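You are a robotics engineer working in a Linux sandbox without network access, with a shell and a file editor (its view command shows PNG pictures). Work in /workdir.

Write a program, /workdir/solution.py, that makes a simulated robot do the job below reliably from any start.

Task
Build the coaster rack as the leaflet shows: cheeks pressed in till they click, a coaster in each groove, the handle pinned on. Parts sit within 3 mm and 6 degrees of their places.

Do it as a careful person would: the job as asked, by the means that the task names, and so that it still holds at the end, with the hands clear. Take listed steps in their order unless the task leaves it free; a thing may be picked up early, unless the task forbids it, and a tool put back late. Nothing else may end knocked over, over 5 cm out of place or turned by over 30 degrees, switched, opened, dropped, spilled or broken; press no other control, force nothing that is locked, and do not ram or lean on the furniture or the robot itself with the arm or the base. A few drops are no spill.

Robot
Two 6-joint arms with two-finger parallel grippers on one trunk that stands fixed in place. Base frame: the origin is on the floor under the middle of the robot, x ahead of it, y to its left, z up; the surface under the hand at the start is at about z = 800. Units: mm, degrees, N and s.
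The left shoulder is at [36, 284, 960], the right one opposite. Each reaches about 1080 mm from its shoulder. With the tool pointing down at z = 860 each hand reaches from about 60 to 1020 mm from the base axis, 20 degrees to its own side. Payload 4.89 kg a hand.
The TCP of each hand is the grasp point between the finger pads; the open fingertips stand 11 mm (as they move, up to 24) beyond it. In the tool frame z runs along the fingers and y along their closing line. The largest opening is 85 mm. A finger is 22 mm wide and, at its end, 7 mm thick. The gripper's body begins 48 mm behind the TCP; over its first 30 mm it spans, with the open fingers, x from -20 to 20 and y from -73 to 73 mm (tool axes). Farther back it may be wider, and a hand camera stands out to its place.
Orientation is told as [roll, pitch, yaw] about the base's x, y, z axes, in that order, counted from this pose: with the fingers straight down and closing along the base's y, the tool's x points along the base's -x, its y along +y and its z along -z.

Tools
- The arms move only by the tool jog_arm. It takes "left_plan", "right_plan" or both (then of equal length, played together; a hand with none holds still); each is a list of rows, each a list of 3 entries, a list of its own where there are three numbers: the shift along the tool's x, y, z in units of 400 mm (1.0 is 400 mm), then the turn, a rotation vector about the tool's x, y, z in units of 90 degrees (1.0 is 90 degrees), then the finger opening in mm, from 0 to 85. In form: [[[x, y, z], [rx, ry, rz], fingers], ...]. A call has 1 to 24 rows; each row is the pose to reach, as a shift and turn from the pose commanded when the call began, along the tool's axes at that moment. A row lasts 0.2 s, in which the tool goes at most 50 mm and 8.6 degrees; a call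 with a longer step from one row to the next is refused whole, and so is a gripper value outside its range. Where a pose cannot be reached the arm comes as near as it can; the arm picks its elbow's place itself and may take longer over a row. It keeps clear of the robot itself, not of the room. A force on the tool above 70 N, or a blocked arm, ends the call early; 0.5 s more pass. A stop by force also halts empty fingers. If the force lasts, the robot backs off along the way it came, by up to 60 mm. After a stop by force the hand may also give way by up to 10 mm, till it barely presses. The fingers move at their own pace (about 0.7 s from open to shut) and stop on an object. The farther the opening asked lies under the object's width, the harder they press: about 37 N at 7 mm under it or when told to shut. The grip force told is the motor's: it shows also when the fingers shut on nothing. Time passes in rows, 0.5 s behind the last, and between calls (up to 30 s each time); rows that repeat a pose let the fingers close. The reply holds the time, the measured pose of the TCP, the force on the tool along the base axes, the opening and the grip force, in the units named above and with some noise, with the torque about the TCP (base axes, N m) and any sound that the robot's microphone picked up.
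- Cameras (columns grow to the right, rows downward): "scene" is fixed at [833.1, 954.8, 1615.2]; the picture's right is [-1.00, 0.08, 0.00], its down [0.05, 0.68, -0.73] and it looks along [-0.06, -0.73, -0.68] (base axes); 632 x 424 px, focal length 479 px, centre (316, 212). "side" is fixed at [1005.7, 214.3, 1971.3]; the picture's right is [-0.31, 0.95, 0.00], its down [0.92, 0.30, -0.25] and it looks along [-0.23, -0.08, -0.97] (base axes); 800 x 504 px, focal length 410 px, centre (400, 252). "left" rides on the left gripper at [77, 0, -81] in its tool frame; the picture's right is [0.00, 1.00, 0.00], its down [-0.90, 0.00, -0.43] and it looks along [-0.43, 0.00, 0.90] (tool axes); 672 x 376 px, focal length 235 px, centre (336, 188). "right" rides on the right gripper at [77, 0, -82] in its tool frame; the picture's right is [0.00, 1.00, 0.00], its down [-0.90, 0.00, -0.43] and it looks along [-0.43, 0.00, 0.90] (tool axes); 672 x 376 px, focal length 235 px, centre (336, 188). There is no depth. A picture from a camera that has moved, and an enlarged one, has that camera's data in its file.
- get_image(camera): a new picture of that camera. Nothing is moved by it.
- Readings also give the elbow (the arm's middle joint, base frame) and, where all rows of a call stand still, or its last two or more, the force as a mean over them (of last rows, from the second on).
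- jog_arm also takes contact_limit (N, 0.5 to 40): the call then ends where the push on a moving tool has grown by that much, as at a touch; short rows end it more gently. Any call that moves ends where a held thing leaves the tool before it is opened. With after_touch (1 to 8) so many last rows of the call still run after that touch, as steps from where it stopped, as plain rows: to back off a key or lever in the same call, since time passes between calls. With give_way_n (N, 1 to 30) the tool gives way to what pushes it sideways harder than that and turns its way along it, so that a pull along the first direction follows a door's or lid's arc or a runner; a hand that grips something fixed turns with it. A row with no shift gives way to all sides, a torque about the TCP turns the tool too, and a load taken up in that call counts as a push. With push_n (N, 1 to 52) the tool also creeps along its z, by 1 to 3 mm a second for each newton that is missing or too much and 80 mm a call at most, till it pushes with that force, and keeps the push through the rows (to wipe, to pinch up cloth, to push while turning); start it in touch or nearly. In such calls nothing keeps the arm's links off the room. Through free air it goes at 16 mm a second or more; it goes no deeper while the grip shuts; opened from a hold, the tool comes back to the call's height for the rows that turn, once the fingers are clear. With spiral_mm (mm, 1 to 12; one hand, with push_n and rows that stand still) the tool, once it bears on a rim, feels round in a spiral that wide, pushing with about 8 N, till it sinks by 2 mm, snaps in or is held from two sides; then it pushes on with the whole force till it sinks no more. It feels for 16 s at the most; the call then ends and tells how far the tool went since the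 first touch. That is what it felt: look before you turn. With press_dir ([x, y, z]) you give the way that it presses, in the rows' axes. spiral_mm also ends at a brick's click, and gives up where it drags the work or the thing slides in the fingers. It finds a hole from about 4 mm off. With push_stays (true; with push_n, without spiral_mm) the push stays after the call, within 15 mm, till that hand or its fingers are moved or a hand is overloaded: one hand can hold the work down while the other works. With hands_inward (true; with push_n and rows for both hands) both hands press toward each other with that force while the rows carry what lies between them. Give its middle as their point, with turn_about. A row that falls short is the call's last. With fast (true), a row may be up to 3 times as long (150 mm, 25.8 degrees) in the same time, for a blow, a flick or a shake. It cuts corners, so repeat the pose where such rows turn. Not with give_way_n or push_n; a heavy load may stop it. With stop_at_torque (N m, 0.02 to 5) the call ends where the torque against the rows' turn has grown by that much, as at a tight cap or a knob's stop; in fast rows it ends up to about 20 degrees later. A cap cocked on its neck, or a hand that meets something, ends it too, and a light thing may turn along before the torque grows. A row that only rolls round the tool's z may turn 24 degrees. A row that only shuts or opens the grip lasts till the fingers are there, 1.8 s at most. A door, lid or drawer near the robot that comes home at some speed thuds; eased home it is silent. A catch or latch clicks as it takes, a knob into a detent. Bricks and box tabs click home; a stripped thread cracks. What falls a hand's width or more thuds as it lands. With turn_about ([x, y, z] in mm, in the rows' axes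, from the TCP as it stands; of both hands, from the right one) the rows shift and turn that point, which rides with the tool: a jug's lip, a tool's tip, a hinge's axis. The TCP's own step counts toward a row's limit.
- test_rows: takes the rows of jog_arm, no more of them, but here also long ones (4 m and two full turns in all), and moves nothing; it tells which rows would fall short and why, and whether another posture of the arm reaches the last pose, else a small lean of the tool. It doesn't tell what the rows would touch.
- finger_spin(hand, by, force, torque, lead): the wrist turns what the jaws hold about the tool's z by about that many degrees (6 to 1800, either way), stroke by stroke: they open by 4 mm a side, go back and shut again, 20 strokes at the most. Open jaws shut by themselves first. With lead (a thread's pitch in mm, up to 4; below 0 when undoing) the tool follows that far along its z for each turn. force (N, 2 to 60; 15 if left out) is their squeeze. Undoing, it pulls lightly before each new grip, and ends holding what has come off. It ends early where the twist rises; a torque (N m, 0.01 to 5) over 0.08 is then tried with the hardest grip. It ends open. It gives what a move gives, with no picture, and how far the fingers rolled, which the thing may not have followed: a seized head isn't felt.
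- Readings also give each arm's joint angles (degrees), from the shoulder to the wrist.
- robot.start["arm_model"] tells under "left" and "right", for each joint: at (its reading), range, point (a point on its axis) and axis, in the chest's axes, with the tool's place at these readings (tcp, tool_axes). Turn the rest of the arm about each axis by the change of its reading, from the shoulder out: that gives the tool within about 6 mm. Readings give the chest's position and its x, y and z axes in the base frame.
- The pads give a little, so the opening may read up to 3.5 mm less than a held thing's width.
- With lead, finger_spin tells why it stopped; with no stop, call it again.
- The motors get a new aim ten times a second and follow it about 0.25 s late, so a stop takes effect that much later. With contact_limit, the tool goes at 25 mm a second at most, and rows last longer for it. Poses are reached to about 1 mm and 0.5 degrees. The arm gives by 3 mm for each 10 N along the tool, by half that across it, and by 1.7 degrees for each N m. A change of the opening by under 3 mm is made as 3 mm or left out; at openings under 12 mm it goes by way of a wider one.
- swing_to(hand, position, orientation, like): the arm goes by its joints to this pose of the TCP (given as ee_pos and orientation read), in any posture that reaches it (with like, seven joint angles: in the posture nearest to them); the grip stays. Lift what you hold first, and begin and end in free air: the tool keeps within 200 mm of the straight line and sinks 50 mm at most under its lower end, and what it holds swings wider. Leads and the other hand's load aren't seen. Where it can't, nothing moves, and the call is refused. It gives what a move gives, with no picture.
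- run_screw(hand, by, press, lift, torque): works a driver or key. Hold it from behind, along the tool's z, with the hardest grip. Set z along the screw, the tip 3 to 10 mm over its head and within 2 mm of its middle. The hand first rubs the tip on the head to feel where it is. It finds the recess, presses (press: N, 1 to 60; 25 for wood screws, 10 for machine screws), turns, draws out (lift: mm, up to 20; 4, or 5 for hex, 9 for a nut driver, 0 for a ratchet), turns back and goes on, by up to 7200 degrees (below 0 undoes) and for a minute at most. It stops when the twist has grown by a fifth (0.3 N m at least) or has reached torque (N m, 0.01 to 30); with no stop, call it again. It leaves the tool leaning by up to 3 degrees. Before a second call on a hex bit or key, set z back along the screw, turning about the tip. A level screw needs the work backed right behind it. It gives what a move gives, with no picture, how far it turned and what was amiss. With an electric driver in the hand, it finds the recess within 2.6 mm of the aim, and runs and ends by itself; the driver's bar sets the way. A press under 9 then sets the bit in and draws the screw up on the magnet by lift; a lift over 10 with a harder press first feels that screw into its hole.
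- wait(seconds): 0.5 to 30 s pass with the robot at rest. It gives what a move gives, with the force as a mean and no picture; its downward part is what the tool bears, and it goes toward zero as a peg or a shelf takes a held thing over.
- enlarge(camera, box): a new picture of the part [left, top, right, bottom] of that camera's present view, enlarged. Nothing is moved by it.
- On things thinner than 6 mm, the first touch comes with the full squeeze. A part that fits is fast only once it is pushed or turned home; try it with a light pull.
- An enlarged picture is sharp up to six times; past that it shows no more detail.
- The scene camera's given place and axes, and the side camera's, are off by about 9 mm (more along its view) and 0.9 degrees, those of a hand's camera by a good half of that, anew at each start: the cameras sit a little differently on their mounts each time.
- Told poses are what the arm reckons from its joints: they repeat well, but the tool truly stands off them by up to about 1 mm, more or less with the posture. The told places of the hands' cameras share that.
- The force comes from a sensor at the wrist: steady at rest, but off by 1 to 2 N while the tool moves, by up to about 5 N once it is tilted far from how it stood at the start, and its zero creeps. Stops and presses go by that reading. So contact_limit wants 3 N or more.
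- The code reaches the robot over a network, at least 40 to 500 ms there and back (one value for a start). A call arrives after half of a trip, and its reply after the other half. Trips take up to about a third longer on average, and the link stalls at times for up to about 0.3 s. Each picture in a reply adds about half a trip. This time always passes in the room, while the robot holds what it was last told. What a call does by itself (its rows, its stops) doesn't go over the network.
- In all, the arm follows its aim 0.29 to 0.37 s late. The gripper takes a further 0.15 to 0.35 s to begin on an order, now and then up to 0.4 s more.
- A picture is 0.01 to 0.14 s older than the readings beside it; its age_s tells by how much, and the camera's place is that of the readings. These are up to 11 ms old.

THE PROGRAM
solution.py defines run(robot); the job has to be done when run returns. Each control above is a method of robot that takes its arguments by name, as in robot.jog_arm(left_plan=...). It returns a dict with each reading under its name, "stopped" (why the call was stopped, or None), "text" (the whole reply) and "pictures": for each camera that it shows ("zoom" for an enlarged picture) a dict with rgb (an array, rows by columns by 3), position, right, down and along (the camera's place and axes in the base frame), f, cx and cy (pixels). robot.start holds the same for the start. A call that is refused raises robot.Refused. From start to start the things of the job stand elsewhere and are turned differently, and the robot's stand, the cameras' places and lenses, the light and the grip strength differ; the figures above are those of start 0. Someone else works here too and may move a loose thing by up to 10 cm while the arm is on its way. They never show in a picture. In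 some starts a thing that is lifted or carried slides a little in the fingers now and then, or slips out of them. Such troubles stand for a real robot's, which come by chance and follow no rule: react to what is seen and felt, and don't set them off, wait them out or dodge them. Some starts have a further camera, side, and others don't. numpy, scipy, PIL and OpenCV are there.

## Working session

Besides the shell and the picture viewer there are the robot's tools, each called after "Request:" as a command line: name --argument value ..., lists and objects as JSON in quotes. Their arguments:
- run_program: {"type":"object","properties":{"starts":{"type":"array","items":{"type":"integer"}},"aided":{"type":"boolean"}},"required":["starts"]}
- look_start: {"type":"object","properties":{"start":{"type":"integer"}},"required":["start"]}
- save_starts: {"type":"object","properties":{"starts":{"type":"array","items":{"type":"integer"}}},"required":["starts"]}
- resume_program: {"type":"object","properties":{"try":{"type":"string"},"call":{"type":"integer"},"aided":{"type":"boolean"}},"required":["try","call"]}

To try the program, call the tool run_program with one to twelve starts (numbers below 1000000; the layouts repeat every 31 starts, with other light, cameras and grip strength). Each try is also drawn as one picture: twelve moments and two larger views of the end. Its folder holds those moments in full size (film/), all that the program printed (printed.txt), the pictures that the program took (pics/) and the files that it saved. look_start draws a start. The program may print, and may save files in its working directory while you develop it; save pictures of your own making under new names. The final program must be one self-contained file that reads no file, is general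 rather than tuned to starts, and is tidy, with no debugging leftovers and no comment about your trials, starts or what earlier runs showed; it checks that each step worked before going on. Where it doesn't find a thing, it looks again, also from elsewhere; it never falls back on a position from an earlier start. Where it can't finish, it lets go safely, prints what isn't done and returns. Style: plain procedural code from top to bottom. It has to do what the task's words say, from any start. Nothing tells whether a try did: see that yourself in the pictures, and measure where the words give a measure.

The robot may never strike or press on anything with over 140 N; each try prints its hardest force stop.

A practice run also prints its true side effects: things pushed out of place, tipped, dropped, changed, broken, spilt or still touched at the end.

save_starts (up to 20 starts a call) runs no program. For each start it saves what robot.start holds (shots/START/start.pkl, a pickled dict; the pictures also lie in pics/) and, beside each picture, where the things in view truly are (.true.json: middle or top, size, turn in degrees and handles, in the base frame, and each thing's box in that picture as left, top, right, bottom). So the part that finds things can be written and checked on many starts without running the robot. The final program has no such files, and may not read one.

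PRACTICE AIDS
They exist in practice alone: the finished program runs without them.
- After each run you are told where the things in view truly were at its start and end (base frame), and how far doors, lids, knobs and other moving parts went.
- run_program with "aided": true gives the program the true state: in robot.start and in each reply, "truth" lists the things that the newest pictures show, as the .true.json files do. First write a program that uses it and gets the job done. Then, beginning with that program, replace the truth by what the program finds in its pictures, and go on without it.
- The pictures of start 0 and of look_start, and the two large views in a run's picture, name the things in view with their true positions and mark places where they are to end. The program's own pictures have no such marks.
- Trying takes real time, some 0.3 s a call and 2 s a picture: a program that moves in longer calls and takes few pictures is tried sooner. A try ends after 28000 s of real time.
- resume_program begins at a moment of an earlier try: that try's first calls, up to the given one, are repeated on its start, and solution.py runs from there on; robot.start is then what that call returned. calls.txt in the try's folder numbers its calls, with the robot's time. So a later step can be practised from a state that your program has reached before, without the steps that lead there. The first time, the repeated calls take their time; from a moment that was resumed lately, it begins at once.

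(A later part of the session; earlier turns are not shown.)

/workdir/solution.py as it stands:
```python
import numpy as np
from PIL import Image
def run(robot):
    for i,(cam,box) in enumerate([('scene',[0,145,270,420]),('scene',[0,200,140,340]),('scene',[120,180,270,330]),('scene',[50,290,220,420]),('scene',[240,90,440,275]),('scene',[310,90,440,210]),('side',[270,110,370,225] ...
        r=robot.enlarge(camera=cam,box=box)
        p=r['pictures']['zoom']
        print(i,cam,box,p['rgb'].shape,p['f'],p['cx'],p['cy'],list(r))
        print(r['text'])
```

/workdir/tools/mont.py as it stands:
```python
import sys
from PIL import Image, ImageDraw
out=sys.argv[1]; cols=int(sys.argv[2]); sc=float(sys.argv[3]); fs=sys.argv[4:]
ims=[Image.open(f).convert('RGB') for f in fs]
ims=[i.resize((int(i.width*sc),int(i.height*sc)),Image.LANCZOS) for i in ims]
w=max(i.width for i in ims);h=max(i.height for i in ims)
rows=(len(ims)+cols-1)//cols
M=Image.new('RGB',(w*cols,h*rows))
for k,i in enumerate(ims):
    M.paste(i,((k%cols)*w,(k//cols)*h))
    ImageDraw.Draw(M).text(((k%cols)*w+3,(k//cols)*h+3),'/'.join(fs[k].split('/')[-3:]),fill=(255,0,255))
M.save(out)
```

View /workdir/view/a.png

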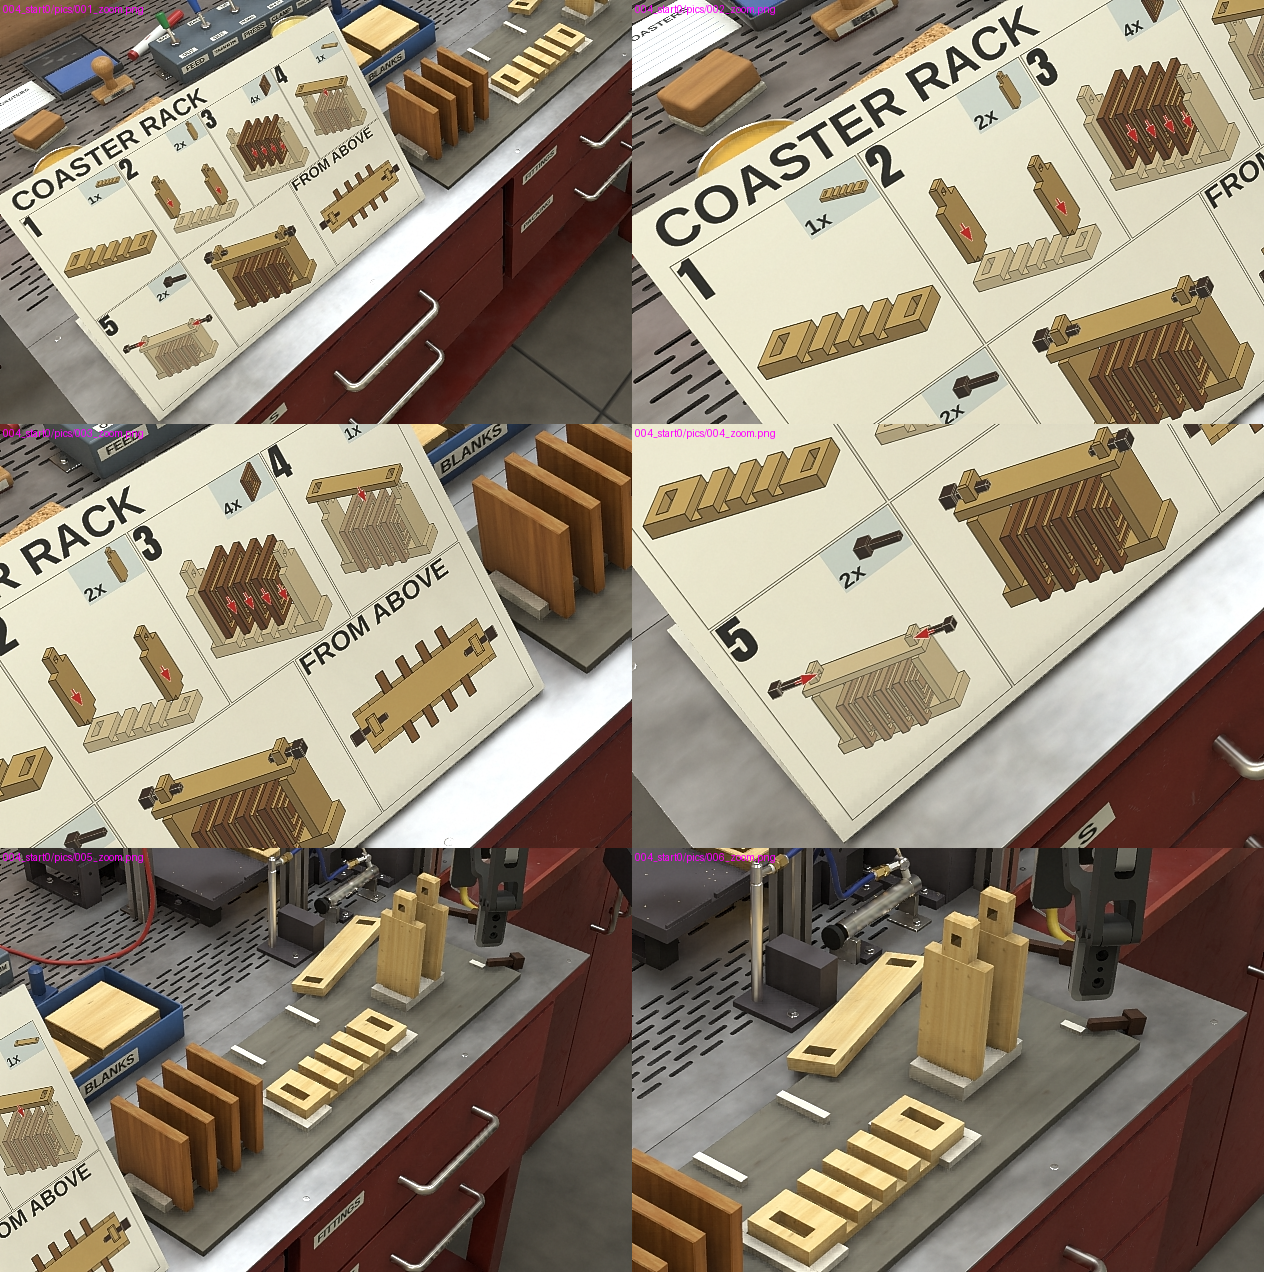

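View /workdir/view/b.png

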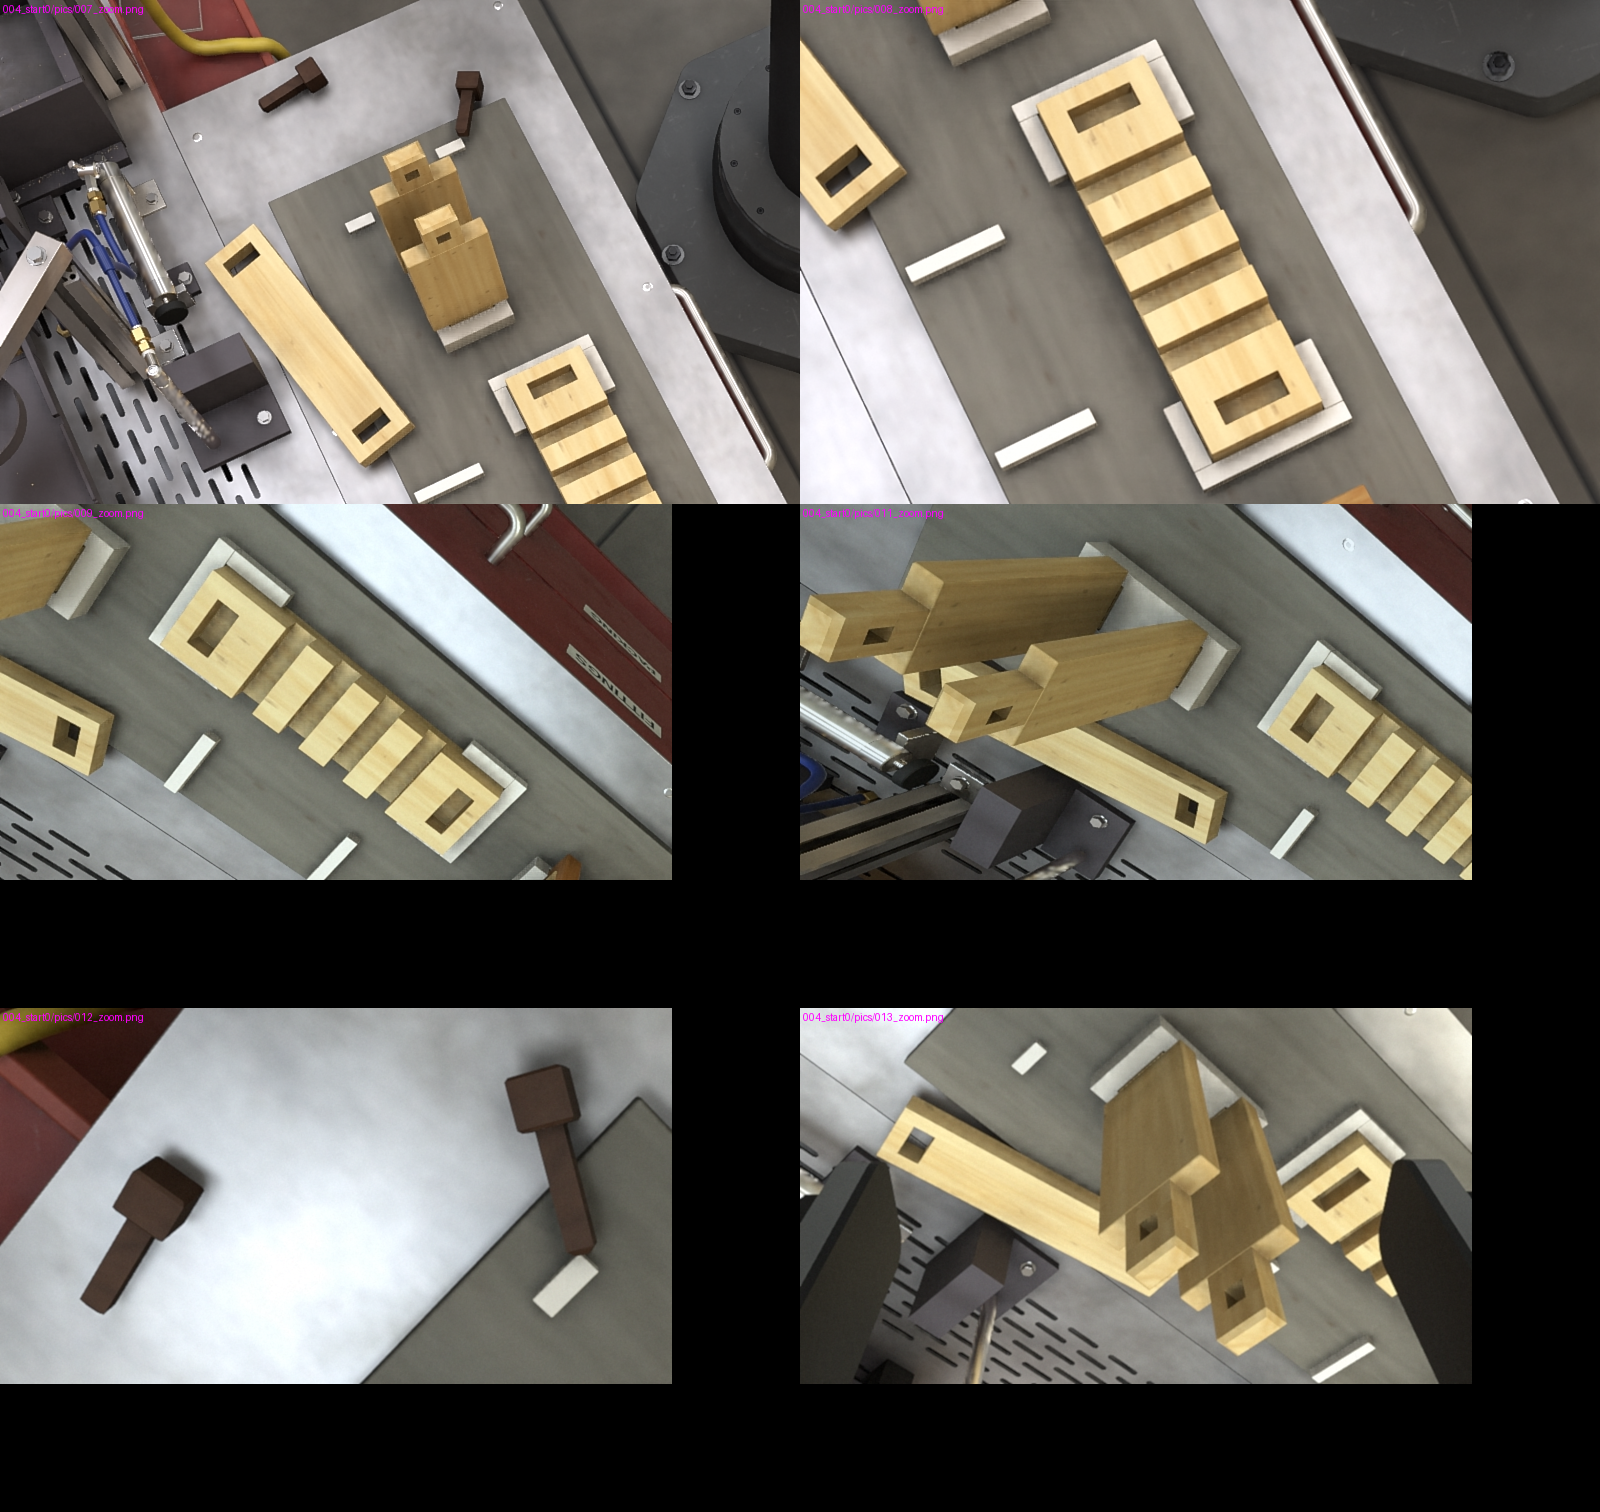

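```bash
cd /workdir; python3 tools/mont.py view/a.png 3 0.8 $(for i in 1 2 3 5 8 14 15 18 24; do echo shots/$i/pics/000_scene.png; done);  python3 tools/mont.py view/b.png 3 0.66 $(for i in 1 2 3 5 8 14 15 18 24; do echo shots/$i/pics/000_side.png; done)
```

```text
(no output)
```

View /workdir/view/a.png

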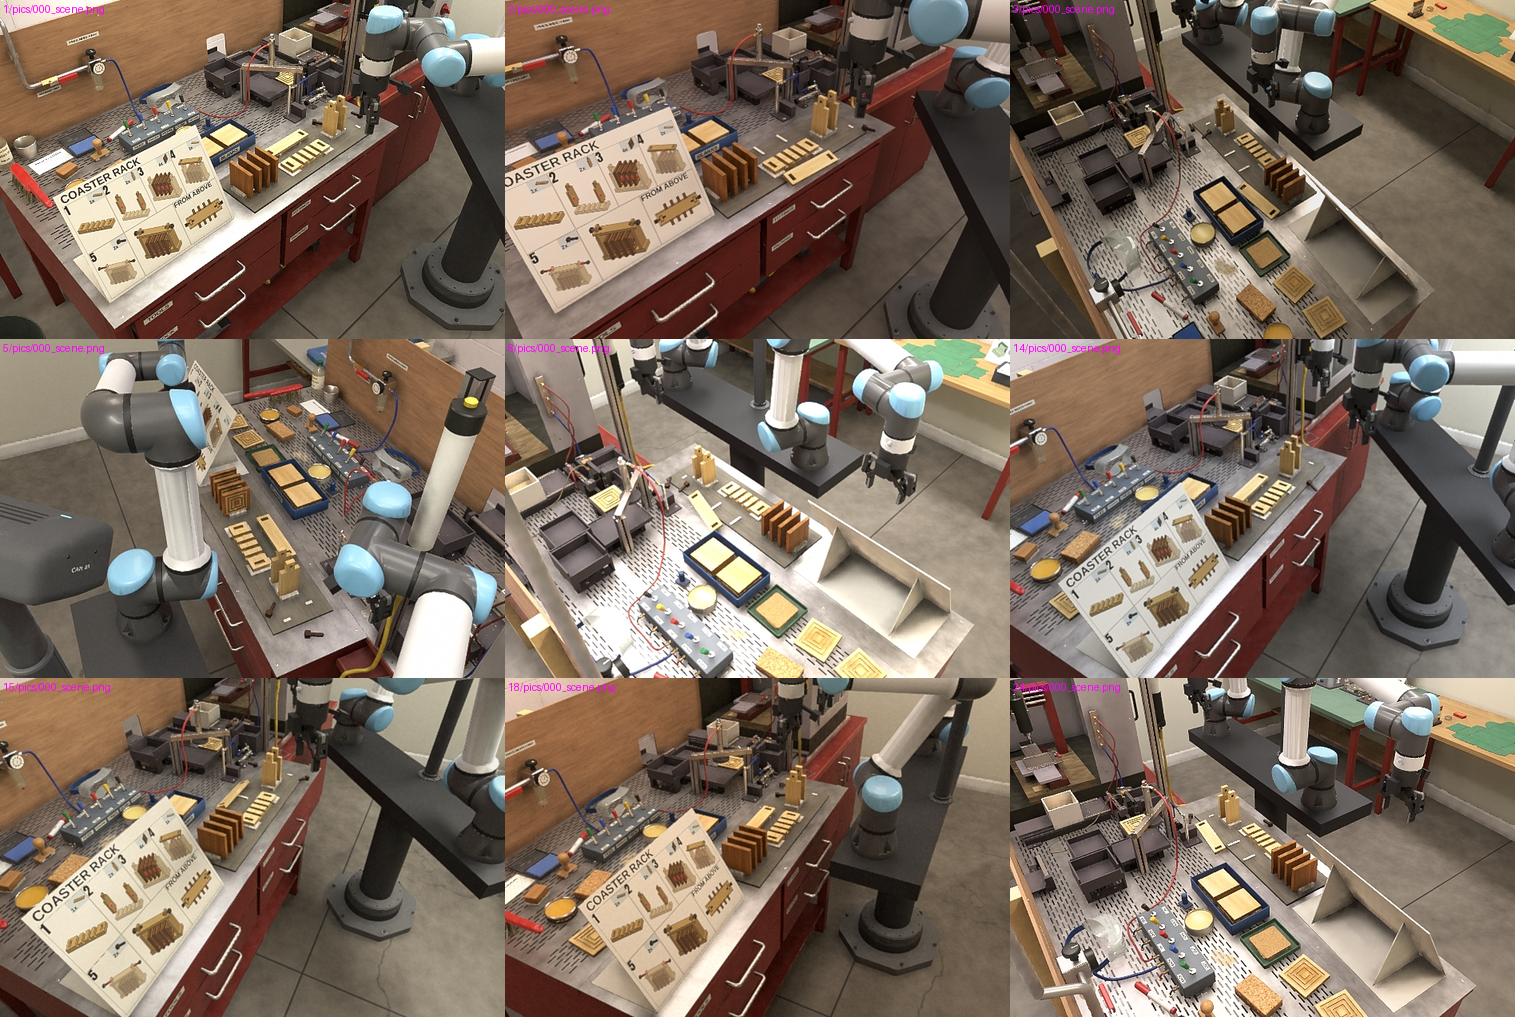

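View /workdir/view/b.png

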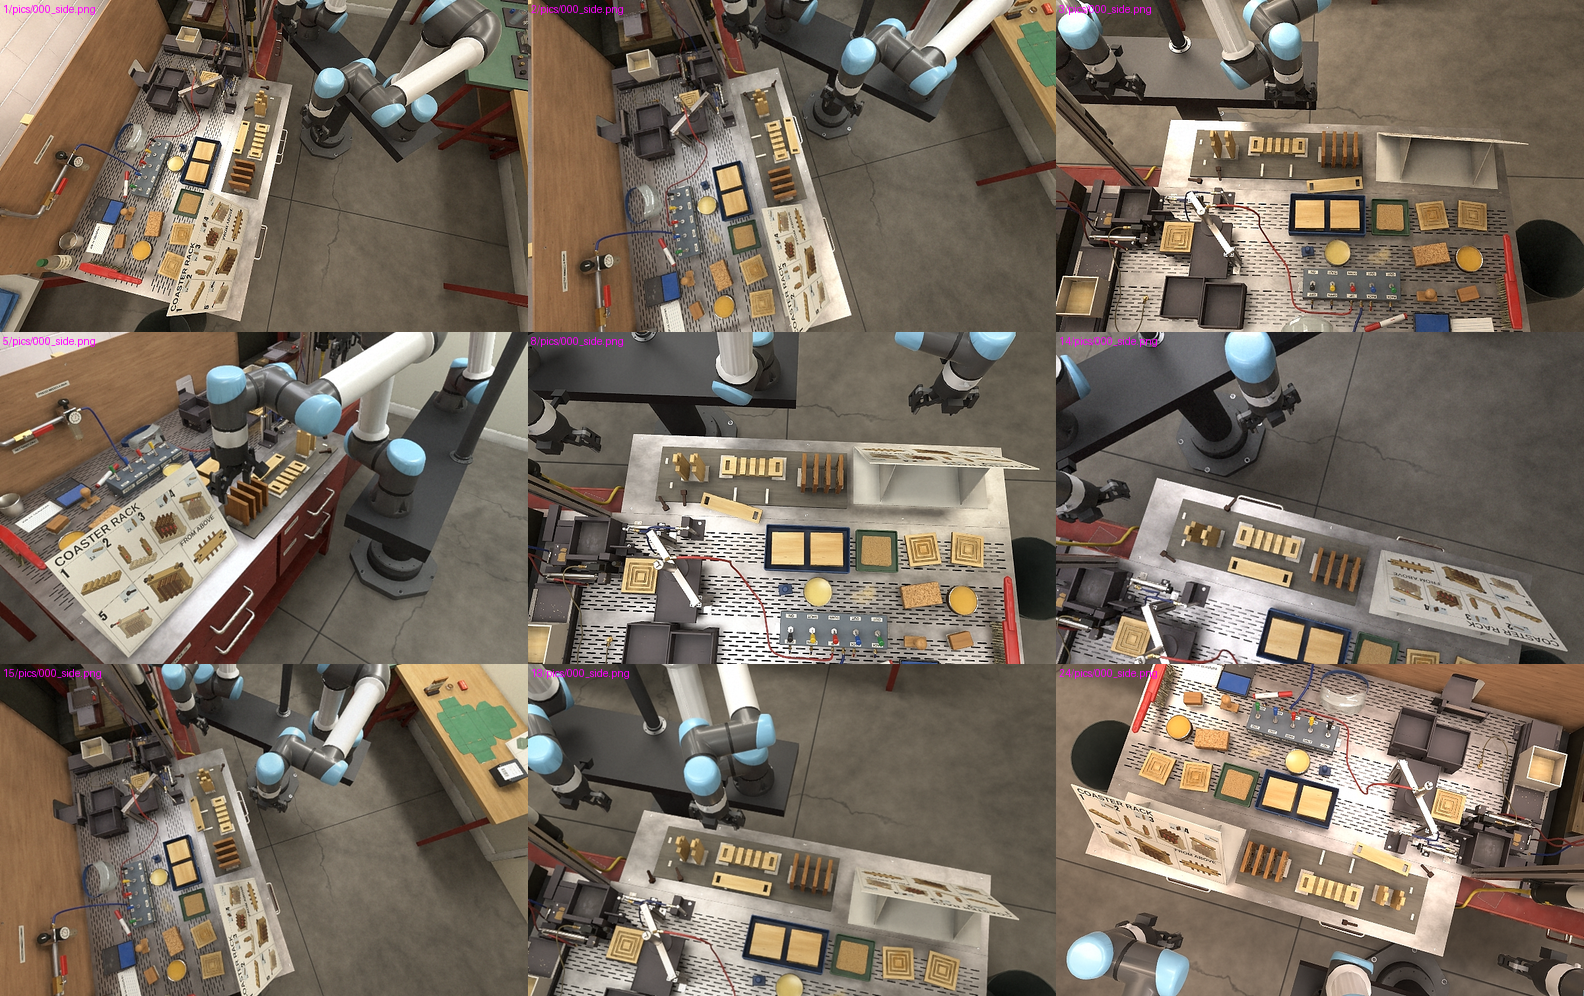

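```bash
cd /workdir; cat > lib0.py <<'E'
import numpy as np, pickle
from scipy.spatial.transform import Rotation as Rot
R0=np.diag([-1.,1.,-1.])
def rz(a): return Rot.from_euler('z',a,degrees=True).as_matrix()
def ry(a): return Rot.from_euler('y',a,degrees=True).as_matrix()
def rx(a): return Rot.from_euler('x',a,degrees=True).as_matrix()
class S: pass
def note(r):
    if 'left_ee_pos' in r: S.r=r
    if 'truth' in r: S.truth=r['truth']
    return r
def pose(h='left'):
    return np.array(S.r[h+'_ee_pos']), Rot.from_euler('xyz',S.r[h+'_orientation'],degrees=True).as_matrix()@R0
def move(p,R,g,h='left',step=40,hold=0,**kw):
    while True:
        p0,Rc=pose(h)
        d=Rc.T@(np.array(p)-p0); w=Rot.from_matrix(Rc.T@R).as_rotvec(degrees=True)
        n=int(max(1,np.ceil(np.linalg.norm(d)/step),np.ceil(np.linalg.norm(w)/8)))
        rows=[[list(d*k/n/400),list(w*k/n/90),g] for k in range(1,min(n,24)+1)]
        rows+= [rows[-1]]*min(hold,24-len(rows))
        r=note(S.robot.jog_arm(**{h+'_plan':rows},**kw))
        if n<=24 or r['stopped']: return r
def zoom(box,cam='left'):
    return S.robot.enlarge(camera=cam,box=[int(v) for v in box])['pictures']['zoom']
def proj(c,P):
    d=np.asarray(P,float)-c['position']
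    z=d@c['along']
    return np.stack([c['cx']+c['f']*(d@c['right'])/z,c['cy']+c['f']*(d@c['down'])/z],-1)
E
cat > ex1.py <<'E'
def run(robot):
    S.robot=robot; note(robot.start)
    print(str(robot.start['truth'])[:300])
    B=np.array([686,-14,800.]);RB=rz(-135)
    p,R=pose('right')
    r=move(p+[-150,-200,150],R,85,'right')
    print(r['text']); print(list(r), list(r['pictures']))
    out=[]
    def look(l,yaw,dist,tilt=0,z=(1,)):
        R=RB@rz(yaw)@R0@ry(tilt)
        tgt=B+RB@np.array(l,float)
        al=R@np.array([-0.43,0,0.9]); 
        p=tgt-al*dist-R@np.array([77,0,-81.])
        r=move(p,R,85,hold=1)
        print('want',p.round(1),'got',r['left_ee_pos'],r['left_orientation'],r['left_joint angles'],r['stopped'],r['t'],list(r['pictures']))
        c=r['pictures'].get('left') or robot.get_image(camera='left')['pictures']['left']
        out.append((pose(),c))
        u=proj(c,tgt)
        for k in z:
            out.append((pose(),zoom([u[0]-336/k,u[1]-188/k,u[0]+336/k,u[1]+188/k])))
    look([0,0,20],90,400,z=(1.5,))
    look([0,-28,29],90,260,z=(3,))
    look([0,-28,29],45,260,z=(3,))
    look([0,-28,29],135,260,z=(3,))
    look([0,-28,29],180,260,z=(2,))
    look([0,-28,29],225,260,z=(2,))
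    look([0,-28,29],270,260,z=(3,))
    look([180,0,90],180,330,z=(3,))
    look([180,0,90],90,330,z=(3,))
    look([180,0,90],90,330,tilt=-25,z=(3,))
    look([-215,0,60],90,330,z=(3,))
    look([-215,0,60],135,330,z=(3,))
    look([303,-64,13],90,280,z=(6,))
    look([186,108,12],135,350,z=(3,))
    pickle.dump(out,open('ex1.pkl','wb'))
E
cat lib0.py ex1.py > solution.py
```

```text
(no output)
```

Request:
run_program --starts '[0]' --aided true

```text
start 0: the program ran to its end; ended at 61 s after 43 calls; force stops 0; side effects: none; picture: runs/005_start0/film.png
truly, at the start (base frame, mm): oiled coaster middle [876.0, 176.0, 859.0], turned -135.0 degrees; oiled coaster middle [851.0, 151.0, 859.0], turned -135.0 degrees; oiled coaster middle [825.0, 125.0, 859.0], turned -135.0 degrees; oiled coaster middle [800.0, 100.0, 859.0], turned -135.0 degrees; tusk pin middle [426.0, -183.0, 813.0], turned -166.0 degrees; tusk pin middle [450.0, -310.0, 807.0], turned 141.0 degrees; rack handle middle [631.0, -222.0, 812.0], turned 56.0 degrees; rack cheek middle [576.0, -124.0, 884.0], turned -135.0 degrees; rack cheek middle [542.0, -158.0, 884.0], turned -135.0 degrees; clamp pad middle [631.0, -326.0, 830.0], slid to -0.0 (shut 0.0, open 30.0); rack foot middle [666.0, 6.0, 819.0], turned -135.0 degrees; rack kit board middle [686.0, -14.0, 811.0], turned -135.0 degrees; press platen middle [783.0, -349.0, 946.0], slid to -0.0 (shut 0.0, open 70.0); clear acrylic offcut middle [382.0, -458.0, 755.0], turned -153.0 degrees; black suction head middle [607.0, -529.0, 885.0], turned -135.0 degrees; short grey plastic strip middle [426.0, -522.0, 808.0], turned -135.0 degrees
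truly, at the end (base frame, mm): oiled coaster middle [876.0, 176.0, 859.0], turned -135.0 degrees; oiled coaster middle [851.0, 151.0, 859.0], turned -135.0 degrees; oiled coaster middle [825.0, 125.0, 859.0], turned -135.0 degrees; oiled coaster middle [800.0, 100.0, 859.0], turned -135.0 degrees; tusk pin middle [426.0, -183.0, 813.0], turned -166.0 degrees; tusk pin middle [450.0, -310.0, 807.0], turned 141.0 degrees; rack handle middle [631.0, -222.0, 812.0], turned 56.0 degrees; rack cheek middle [576.0, -124.0, 884.0], turned -135.0 degrees; rack cheek middle [542.0, -158.0, 884.0], turned -135.0 degrees; clamp pad middle [631.0, -326.0, 830.0], slid to -0.0 (shut 0.0, open 30.0); press platen middle [783.0, -349.0, 946.0], slid to -0.0 (shut 0.0, open 70.0); grooved pine coaster middle [711.0, -448.0, 864.0], turned -135.0 degrees; rack foot middle [666.0, 6.0, 819.0], turned -135.0 degrees; black suction head middle [607.0, -529.0, 885.0], turned -135.0 degrees; rack kit board middle [686.0, -14.0, 811.0], turned -135.0 degrees; transfer pusher middle [645.0, -530.0, 873.0], slid to -0.0 (shut 0.0, open 122.0)
truly, parts that move: clamp pad slides from 0 (shut) to 30 (open) mm: -0 at the start, -0 to -0 on the way, -0 at the end; press platen slides from 0 (shut) to 70 (open) mm: -0 at the start, -0 to -0 on the way, -0 at the end; fittings drawer slides from 0 (shut) to 340 (open) mm: 0 at the start, 0 to 0 on the way, 0 at the end; transfer pusher slides from 0 (shut) to 122 (open) mm: -0 at the start, -0 to -0 on the way, -0 at the end
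t_joint angles: [-21.8, -38.7, 0.0, 106.1, 67.6, 89.8, -21.9]
right_elbow: [-184.0, -315.0, 1291.9]
right joints allow a turn about the tool's z of: [190.0, -150.0]
chest position: [0.1, -0.0, 960.1]
chest axes: [[1.0, -0.0001, 0.0], [0.0001, 1.0, 0.0001], [0.0, -0.0001, 1.0]]
['stopped', 'text', 't', 'left_ee_pos', 'left_orientation', 'left_wrist_force', 'left_wrist_torque', 'left_gripper_width', 'left_grip_force', 'left_joint angles', 'left_elbow', 'right_ee_pos', 'right_orientation', 'right_wrist_force', 'right_wrist_torque', 'right_gripper_width', 'right_grip_force', 'right_joint angles', 'right_elbow', "right joints allow a turn about the tool's z of", 'chest position', 'chest axes', 'truth', 'pictures'] []
want [ 618.8   53.2 1099. ] got [619.1, 53.7, 1099.1] [0.0, 0.3, -44.9] [21.7, 22.7, 0.0, 68.8, 91.3, 90.1, -23.2] None 5.1 []
want [641.6  30.4 982. ] got [642.2, 29.8, 982.0] [0.1, -0.2, -45.2] [22.8, 29.6, 0.0, 76.2, 105.9, 90.0, -22.4] None 8.6 []
want [666.2  40.6 982. ] got [665.7, 40.7, 981.9] [-0.1, -0.2, -89.7] [21.2, 31.5, 0.0, 73.0, 104.5, 89.7, -68.5] None 12.3 []
want [631.4   5.8 982. ] got [631.3, 6.2, 981.9] [0.2, -0.3, -0.3] [25.1, 30.2, 0.0, 75.1, 105.5, 90.3, 24.8] None 17.4 []
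want [641.6 -18.8 982. ] got [641.7, -19.1, 982.7] [0.0, 0.1, 45.2] [26.4, 33.6, 0.0, 69.6, 103.1, 89.9, 71.6] None 21.2 []
want [666.2 -29.  982. ] got [666.4, -29.8, 981.4] [0.2, 0.1, 89.8] [26.3, 37.5, 0.0, 63.4, 100.7, 89.9, 116.1] None 25.0 []
want [690.8 -18.8 982. ] got [690.9, -18.2, 982.1] [0.2, 0.1, 134.9] [24.7, 39.4, 0.0, 60.1, 99.5, 89.8, 159.6] None 28.8 []
want [ 512.8 -187.2 1106. ] got [512.4, -188.7, 1104.7] [0.0, -0.3, 45.0] [43.3, 37.3, 0.0, 45.6, 82.9, 90.3, 88.3] None 33.7 []
want [ 512.8  -95.4 1106. ] got [512.9, -95.6, 1105.5] [0.0, -0.2, -44.9] [37.4, 25.1, 0.0, 64.5, 89.8, 90.0, -7.5] None 38.7 []
want [ 452.6  -35.1 1058.3] got [452.7, -34.7, 1059.2] [0.1, -24.8, -44.9] [34.6, 3.6, 0.0, 108.3, 136.3, 85.8, -9.4] None 42.0 []
want [ 792.1  183.9 1076. ] got [790.9, 184.0, 1074.8] [0.0, 0.0, -45.2] [7.8, 38.6, 0.0, 47.7, 86.3, 90.0, -37.4] None 46.8 []
want [ 773.1  138.  1076. ] got [774.6, 137.7, 1076.4] [0.2, -0.1, 0.3] [11.6, 38.7, 0.0, 47.4, 86.1, 90.2, 11.9] None 50.6 []
want [ 395.8 -152.3  984. ] got [394.3, -151.2, 986.5] [-0.2, -0.2, -45.1] [47.9, 24.1, 0.0, 83.7, 108.1, 89.8, 2.8] None 55.8 []
want [ 557.3 -221.9 1046. ] got [557.8, -222.3, 1045.5] [0.0, 0.3, -0.2] [42.7, 47.3, 0.0, 36.9, 83.9, 89.8, 42.5] None 59.5 []
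```

```bash
cd /workdir; ls; ls runs/005_start0 runs/005_start0/pics | head -80; cat runs/005_start0/printed.txt | head -40
```

```text
ex1.py
lib0.py
pics
runs
shots
solution.py
start0
tools
view
runs/005_start0:
calls.txt
ex1.pkl
film
film.png
pics
printed.txt
solution.py

runs/005_start0/pics:
000_left.json
000_left.png
000_right.json
000_right.png
000_scene.json
000_scene.png
000_side.json
000_side.png
004_left.json
004_left.png
005_zoom.json
005_zoom.png
007_left.json
007_left.png
008_zoom.json
008_zoom.png
011_left.json
011_left.png
012_zoom.json
012_zoom.png
015_left.json
015_left.png
016_zoom.json
016_zoom.png
018_left.json
018_left.png
019_zoom.json
019_zoom.png
022_left.json
022_left.png
023_zoom.json
023_zoom.png
025_left.json
025_left.png
026_zoom.json
026_zoom.png
029_left.json
029_left.png
030_zoom.json
030_zoom.png
033_left.json
033_left.png
034_zoom.json
034_zoom.png
036_left.json
036_left.png
037_zoom.json
037_zoom.png
040_left.json
040_left.png
041_zoom.json
041_zoom.png
043_left.json
043_left.png
044_zoom.json
044_zoom.png
047_left.json
047_left.png
048_zoom.json
048_zoom.png
050_left.json
050_left.png
051_zoom.json
051_zoom.png
[{'name': 'oiled coaster', 'centre': [876.0, 176.0, 859.0], 'size': [12.0, 95.0, 95.0], 'yaw': -135.0, 'tilt': 0, 'foot_top_z': [812.0, 907.0]}, {'name': 'oiled coaster', 'centre': [851.0, 151.0, 859.0], 'size': [12.0, 95.0, 95.0], 'yaw': -135.0, 'tilt': 0, 'foot_top_z': [812.0, 907.0]}, {'name': 'o
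t: 2.5
left_ee_pos: [589.7, 191.5, 1134.6]
left_orientation: [0.0, 0.0, 0.0]
left_wrist_force: [-0.1, -1.1, -0.2]
left_wrist_torque: [0.17, -0.02, 0.0]
left_gripper_width: 85.2
left_grip_force: 0.1
left_joint angles: [9.9, 9.3, 0.0, 81.1, 90.4, 90.0, 9.9]
left_elbow: [126.9, 400.9, 1378.9]
right_ee_pos: [293.2, -367.8, 1200.6]
right_orientation: [0.2, -0.3, 0.1]
right_wrist_force: [0.3, 0.0, 0.1]
right_wrist_torque: [-0.01, 0.06, 0.0]
right_gripper_width: 85.2
right_grip_force: 0.0
right_joint angles: [-21.8, -38.7, 0.0, 106.1, 67.6, 89.8, -21.9]
right_elbow: [-184.0, -315.0, 1291.9]
right joints allow a turn about the tool's z of: [190.0, -150.0]
chest position: [0.1, -0.0, 960.1]
chest axes: [[1.0, -0.0001, 0.0], [0.0001, 1.0, 0.0001], [0.0, -0.0001, 1.0]]
['stopped', 'text', 't', 'left_ee_pos', 'left_orientation', 'left_wrist_force', 'left_wrist_torque', 'left_gripper_width', 'left_grip_force', 'left_joint angles', 'left_elbow', 'right_ee_pos', 'right_orientation', 'right_wrist_force', 'right_wrist_torque', 'right_gripper_width', 'right_grip_force', 'right_joint angles', 'right_elbow', "right joints allow a turn about the tool's z of", 'chest position', 'chest axes', 'truth', 'pictures'] []
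want [ 618.8   53.2 1099. ] got [619.1, 53.7, 1099.1] [0.0, 0.3, -44.9] [21.7, 22.7, 0.0, 68.8, 91.3, 90.1, -23.2] None 5.1 []
want [641.6  30.4 982. ] got [642.2, 29.8, 982.0] [0.1, -0.2, -45.2] [22.8, 29.6, 0.0, 76.2, 105.9, 90.0, -22.4] None 8.6 []
want [666.2  40.6 982. ] got [665.7, 40.7, 981.9] [-0.1, -0.2, -89.7] [21.2, 31.5, 0.0, 73.0, 104.5, 89.7, -68.5] None 12.3 []
want [631.4   5.8 982. ] got [631.3, 6.2, 981.9] [0.2, -0.3, -0.3] [25.1, 30.2, 0.0, 75.1, 105.5, 90.3, 24.8] None 17.4 []
want [641.6 -18.8 982. ] got [641.7, -19.1, 982.7] [0.0, 0.1, 45.2] [26.4, 33.6, 0.0, 69.6, 103.1, 89.9, 71.6] None 21.2 []
want [666.2 -29.  982. ] got [666.4, -29.8, 981.4] [0.2, 0.1, 89.8] [26.3, 37.5, 0.0, 63.4, 100.7, 89.9, 116.1] None 25.0 []
want [690.8 -18.8 982. ] got [690.9, -18.2, 982.1] [0.2, 0.1, 134.9] [24.7, 39.4, 0.0, 60.1, 99.5, 89.8, 159.6] None 28.8 []
want [ 512.8 -187.2 1106. ] got [512.4, -188.7, 1104.7] [0.0, -0.3, 45.0] [43.3, 37.3, 0.0, 45.6, 82.9, 90.3, 88.3] None 33.7 []
want [ 512.8  -95.4 1106. ] got [512.9, -95.6, 1105.5] [0.0, -0.2, -44.9] [37.4, 25.1, 0.0, 64.5, 89.8, 90.0, -7.5] None 38.7 []
want [ 452.6  -35.1 1058.3] got [452.7, -34.7, 1059.2] [0.1, -24.8, -44.9] [34.6, 3.6, 0.0, 108.3, 136.3, 85.8, -9.4] None 42.0 []
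want [ 792.1  183.9 1076. ] got [790.9, 184.0, 1074.8] [0.0, 0.0, -45.2] [7.8, 38.6, 0.0, 47.7, 86.3, 90.0, -37.4] None 46.8 []
want [ 773.1  138.  1076. ] got [774.6, 137.7, 1076.4] [0.2, -0.1, 0.3] [11.6, 38.7, 0.0, 47.4, 86.1, 90.2, 11.9] None 50.6 []
want [ 395.8 -152.3  984. ] got [394.3, -151.2, 986.5] [-0.2, -0.2, -45.1] [47.9, 24.1, 0.0, 83.7, 108.1, 89.8, 2.8] None 55.8 []
want [ 557.3 -221.9 1046. ] got [557.8, -222.3, 1045.5] [0.0, 0.3, -0.2] [42.7, 47.3, 0.0, 36.9, 83.9, 89.8, 42.5] None 59.5 []
```

```bash
cd /workdir; P=runs/005_start0/pics; python3 tools/mont.py view/a.png 2 1 $P/004_left.png $P/005_zoom.png $P/007_left.png $P/008_zoom.png $P/012_zoom.png $P/019_zoom.png $P/030_zoom.png $P/034_zoom.png;  python3 tools/mont.py view/b.png 2 1 $P/037_zoom.png $P/041_zoom.png $P/044_zoom.png $P/048_zoom.png $P/050_left.png $P/051_zoom.png
```

```text
(no output)
```

View /workdir/view/a.png

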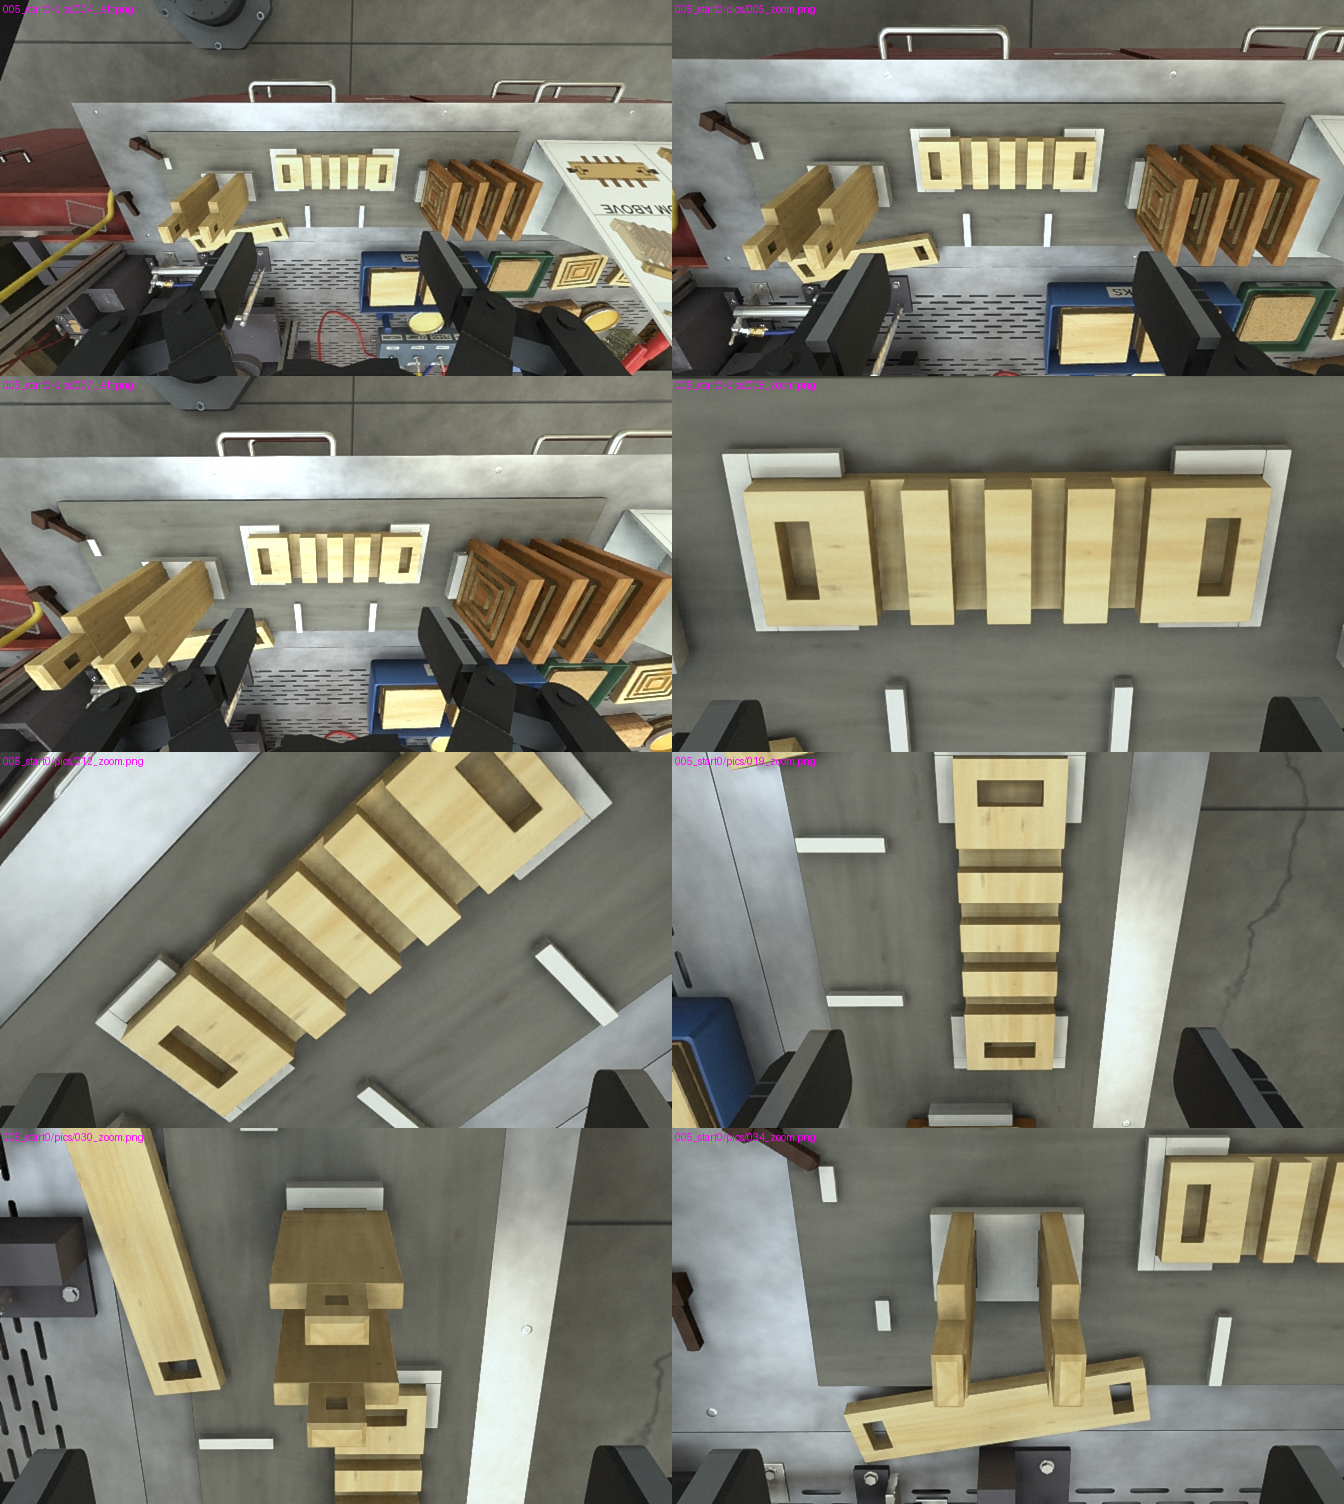

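View /workdir/view/b.png

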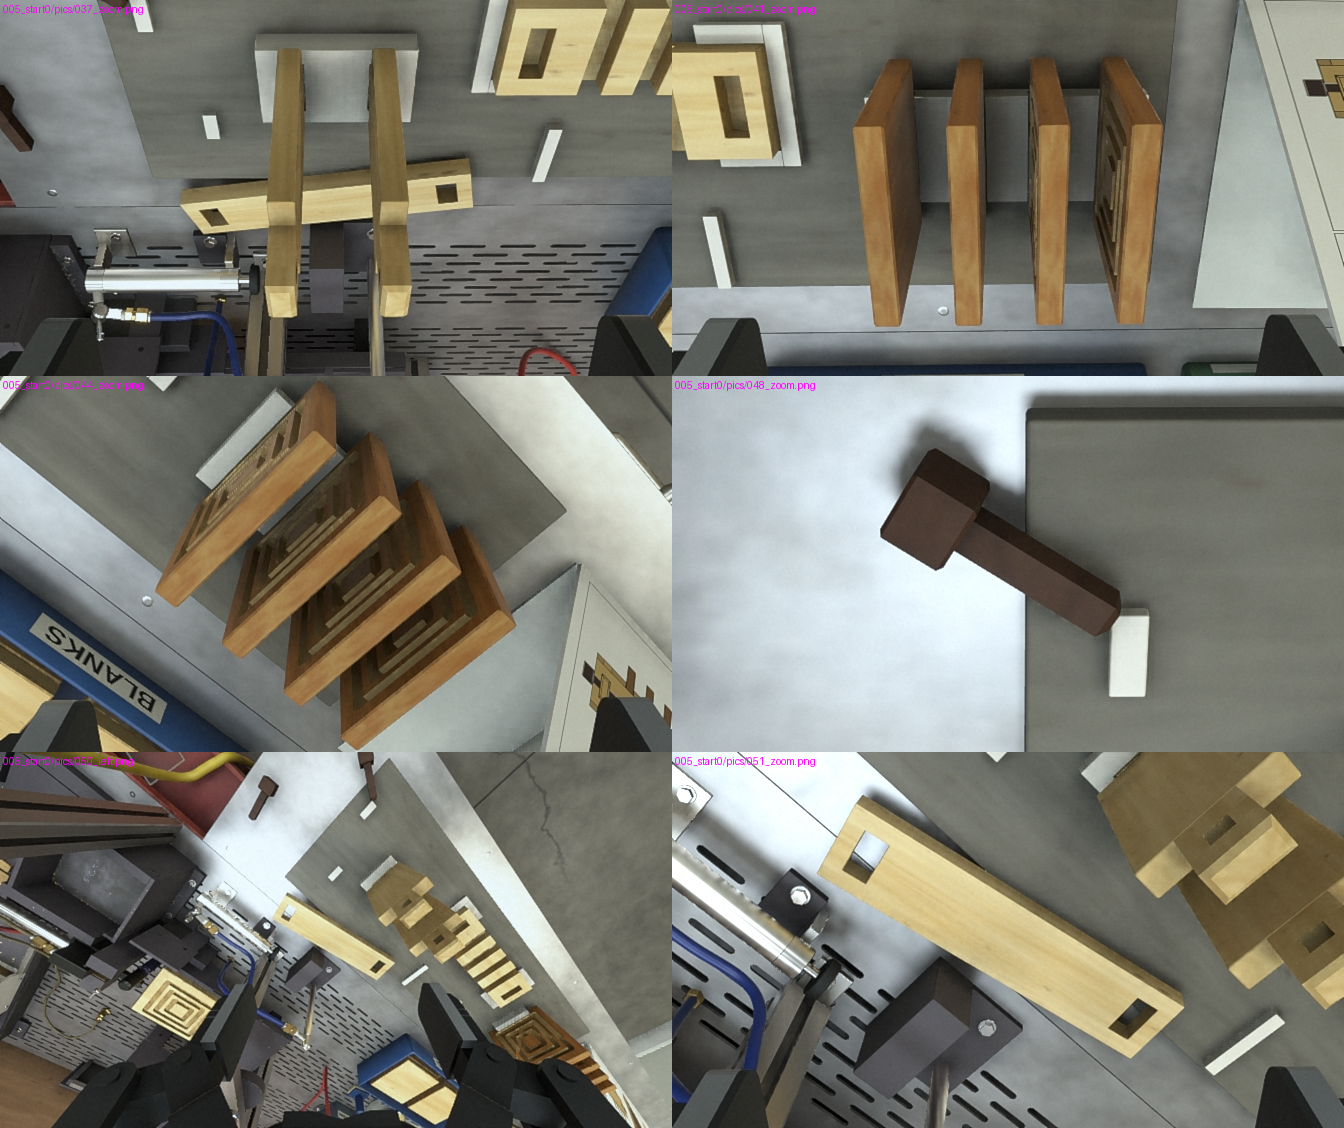

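```bash
cd /workdir; cat > ex2.py <<'E'
def run(robot):
    S.robot=robot; note(robot.start)
    p,R=pose('right')
    r=move(p+[-150,-200,150],R,85,'right')
    sc=robot.start['pictures']['scene']
    out=[]
    P=np.array([640,400,1300.])
    # tool facing the scene camera squarely
    v=sc['position']-P; v/=np.linalg.norm(v)
    z=np.array([0,0,-1.]); z-=v*(z@v); z/=np.linalg.norm(z)
    Ra=np.stack([v,np.cross(z,v),z],1)
    def shot():
        for k in (3,):
            u=proj(sc,pose()[0]-pose()[1][:,2]*60)
            out.append((pose(),S.r['left_gripper_width'],zoom([u[0]-316/k,u[1]-212/k,u[0]+316/k,u[1]+212/k],'scene')))
    for g in (85,55,24,12):
        r=move(P,Ra,g,hold=5); print(r['left_ee_pos'],r['left_orientation'],r['left_gripper_width'],r['left_joint angles'])
        shot()
        out.append((pose(),S.r['left_gripper_width'],robot.get_image(camera='left')['pictures']['left']))
    for a in (90,180):
        r=move(P,Ra@rz(-a),12,hold=3); print(r['left_ee_pos'],r['left_orientation'],r['left_gripper_width'],r['left_joint angles'])
        shot()
    pickle.dump(out,open('ex2.pkl','wb'))
    # how the commanded pose is kept
    for i in range(3):
        r=robot.wait(seconds=0.5); print(r['left_ee_pos'],r['left_orientation'])
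    for d in (0.2,0.2,0.2,0.5,1,-1,-0.5,-0.2,-0.2,-0.2,50,-50,0,0):
        r=robot.jog_arm(left_plan=[[[d/400,0,0],[0,0,0],12]]); print(d,r['left_ee_pos'],r['left_orientation'],r['t'])
    print(robot.test_rows(left_plan=[[[0,0,0.5],[0,0,0],12],[[0,0,0.5],[0,0,1.9],12],[[3,0,0.5],[0,0,0],12]]))
E
cat lib0.py ex2.py > solution.py
```

```text
(no output)
```

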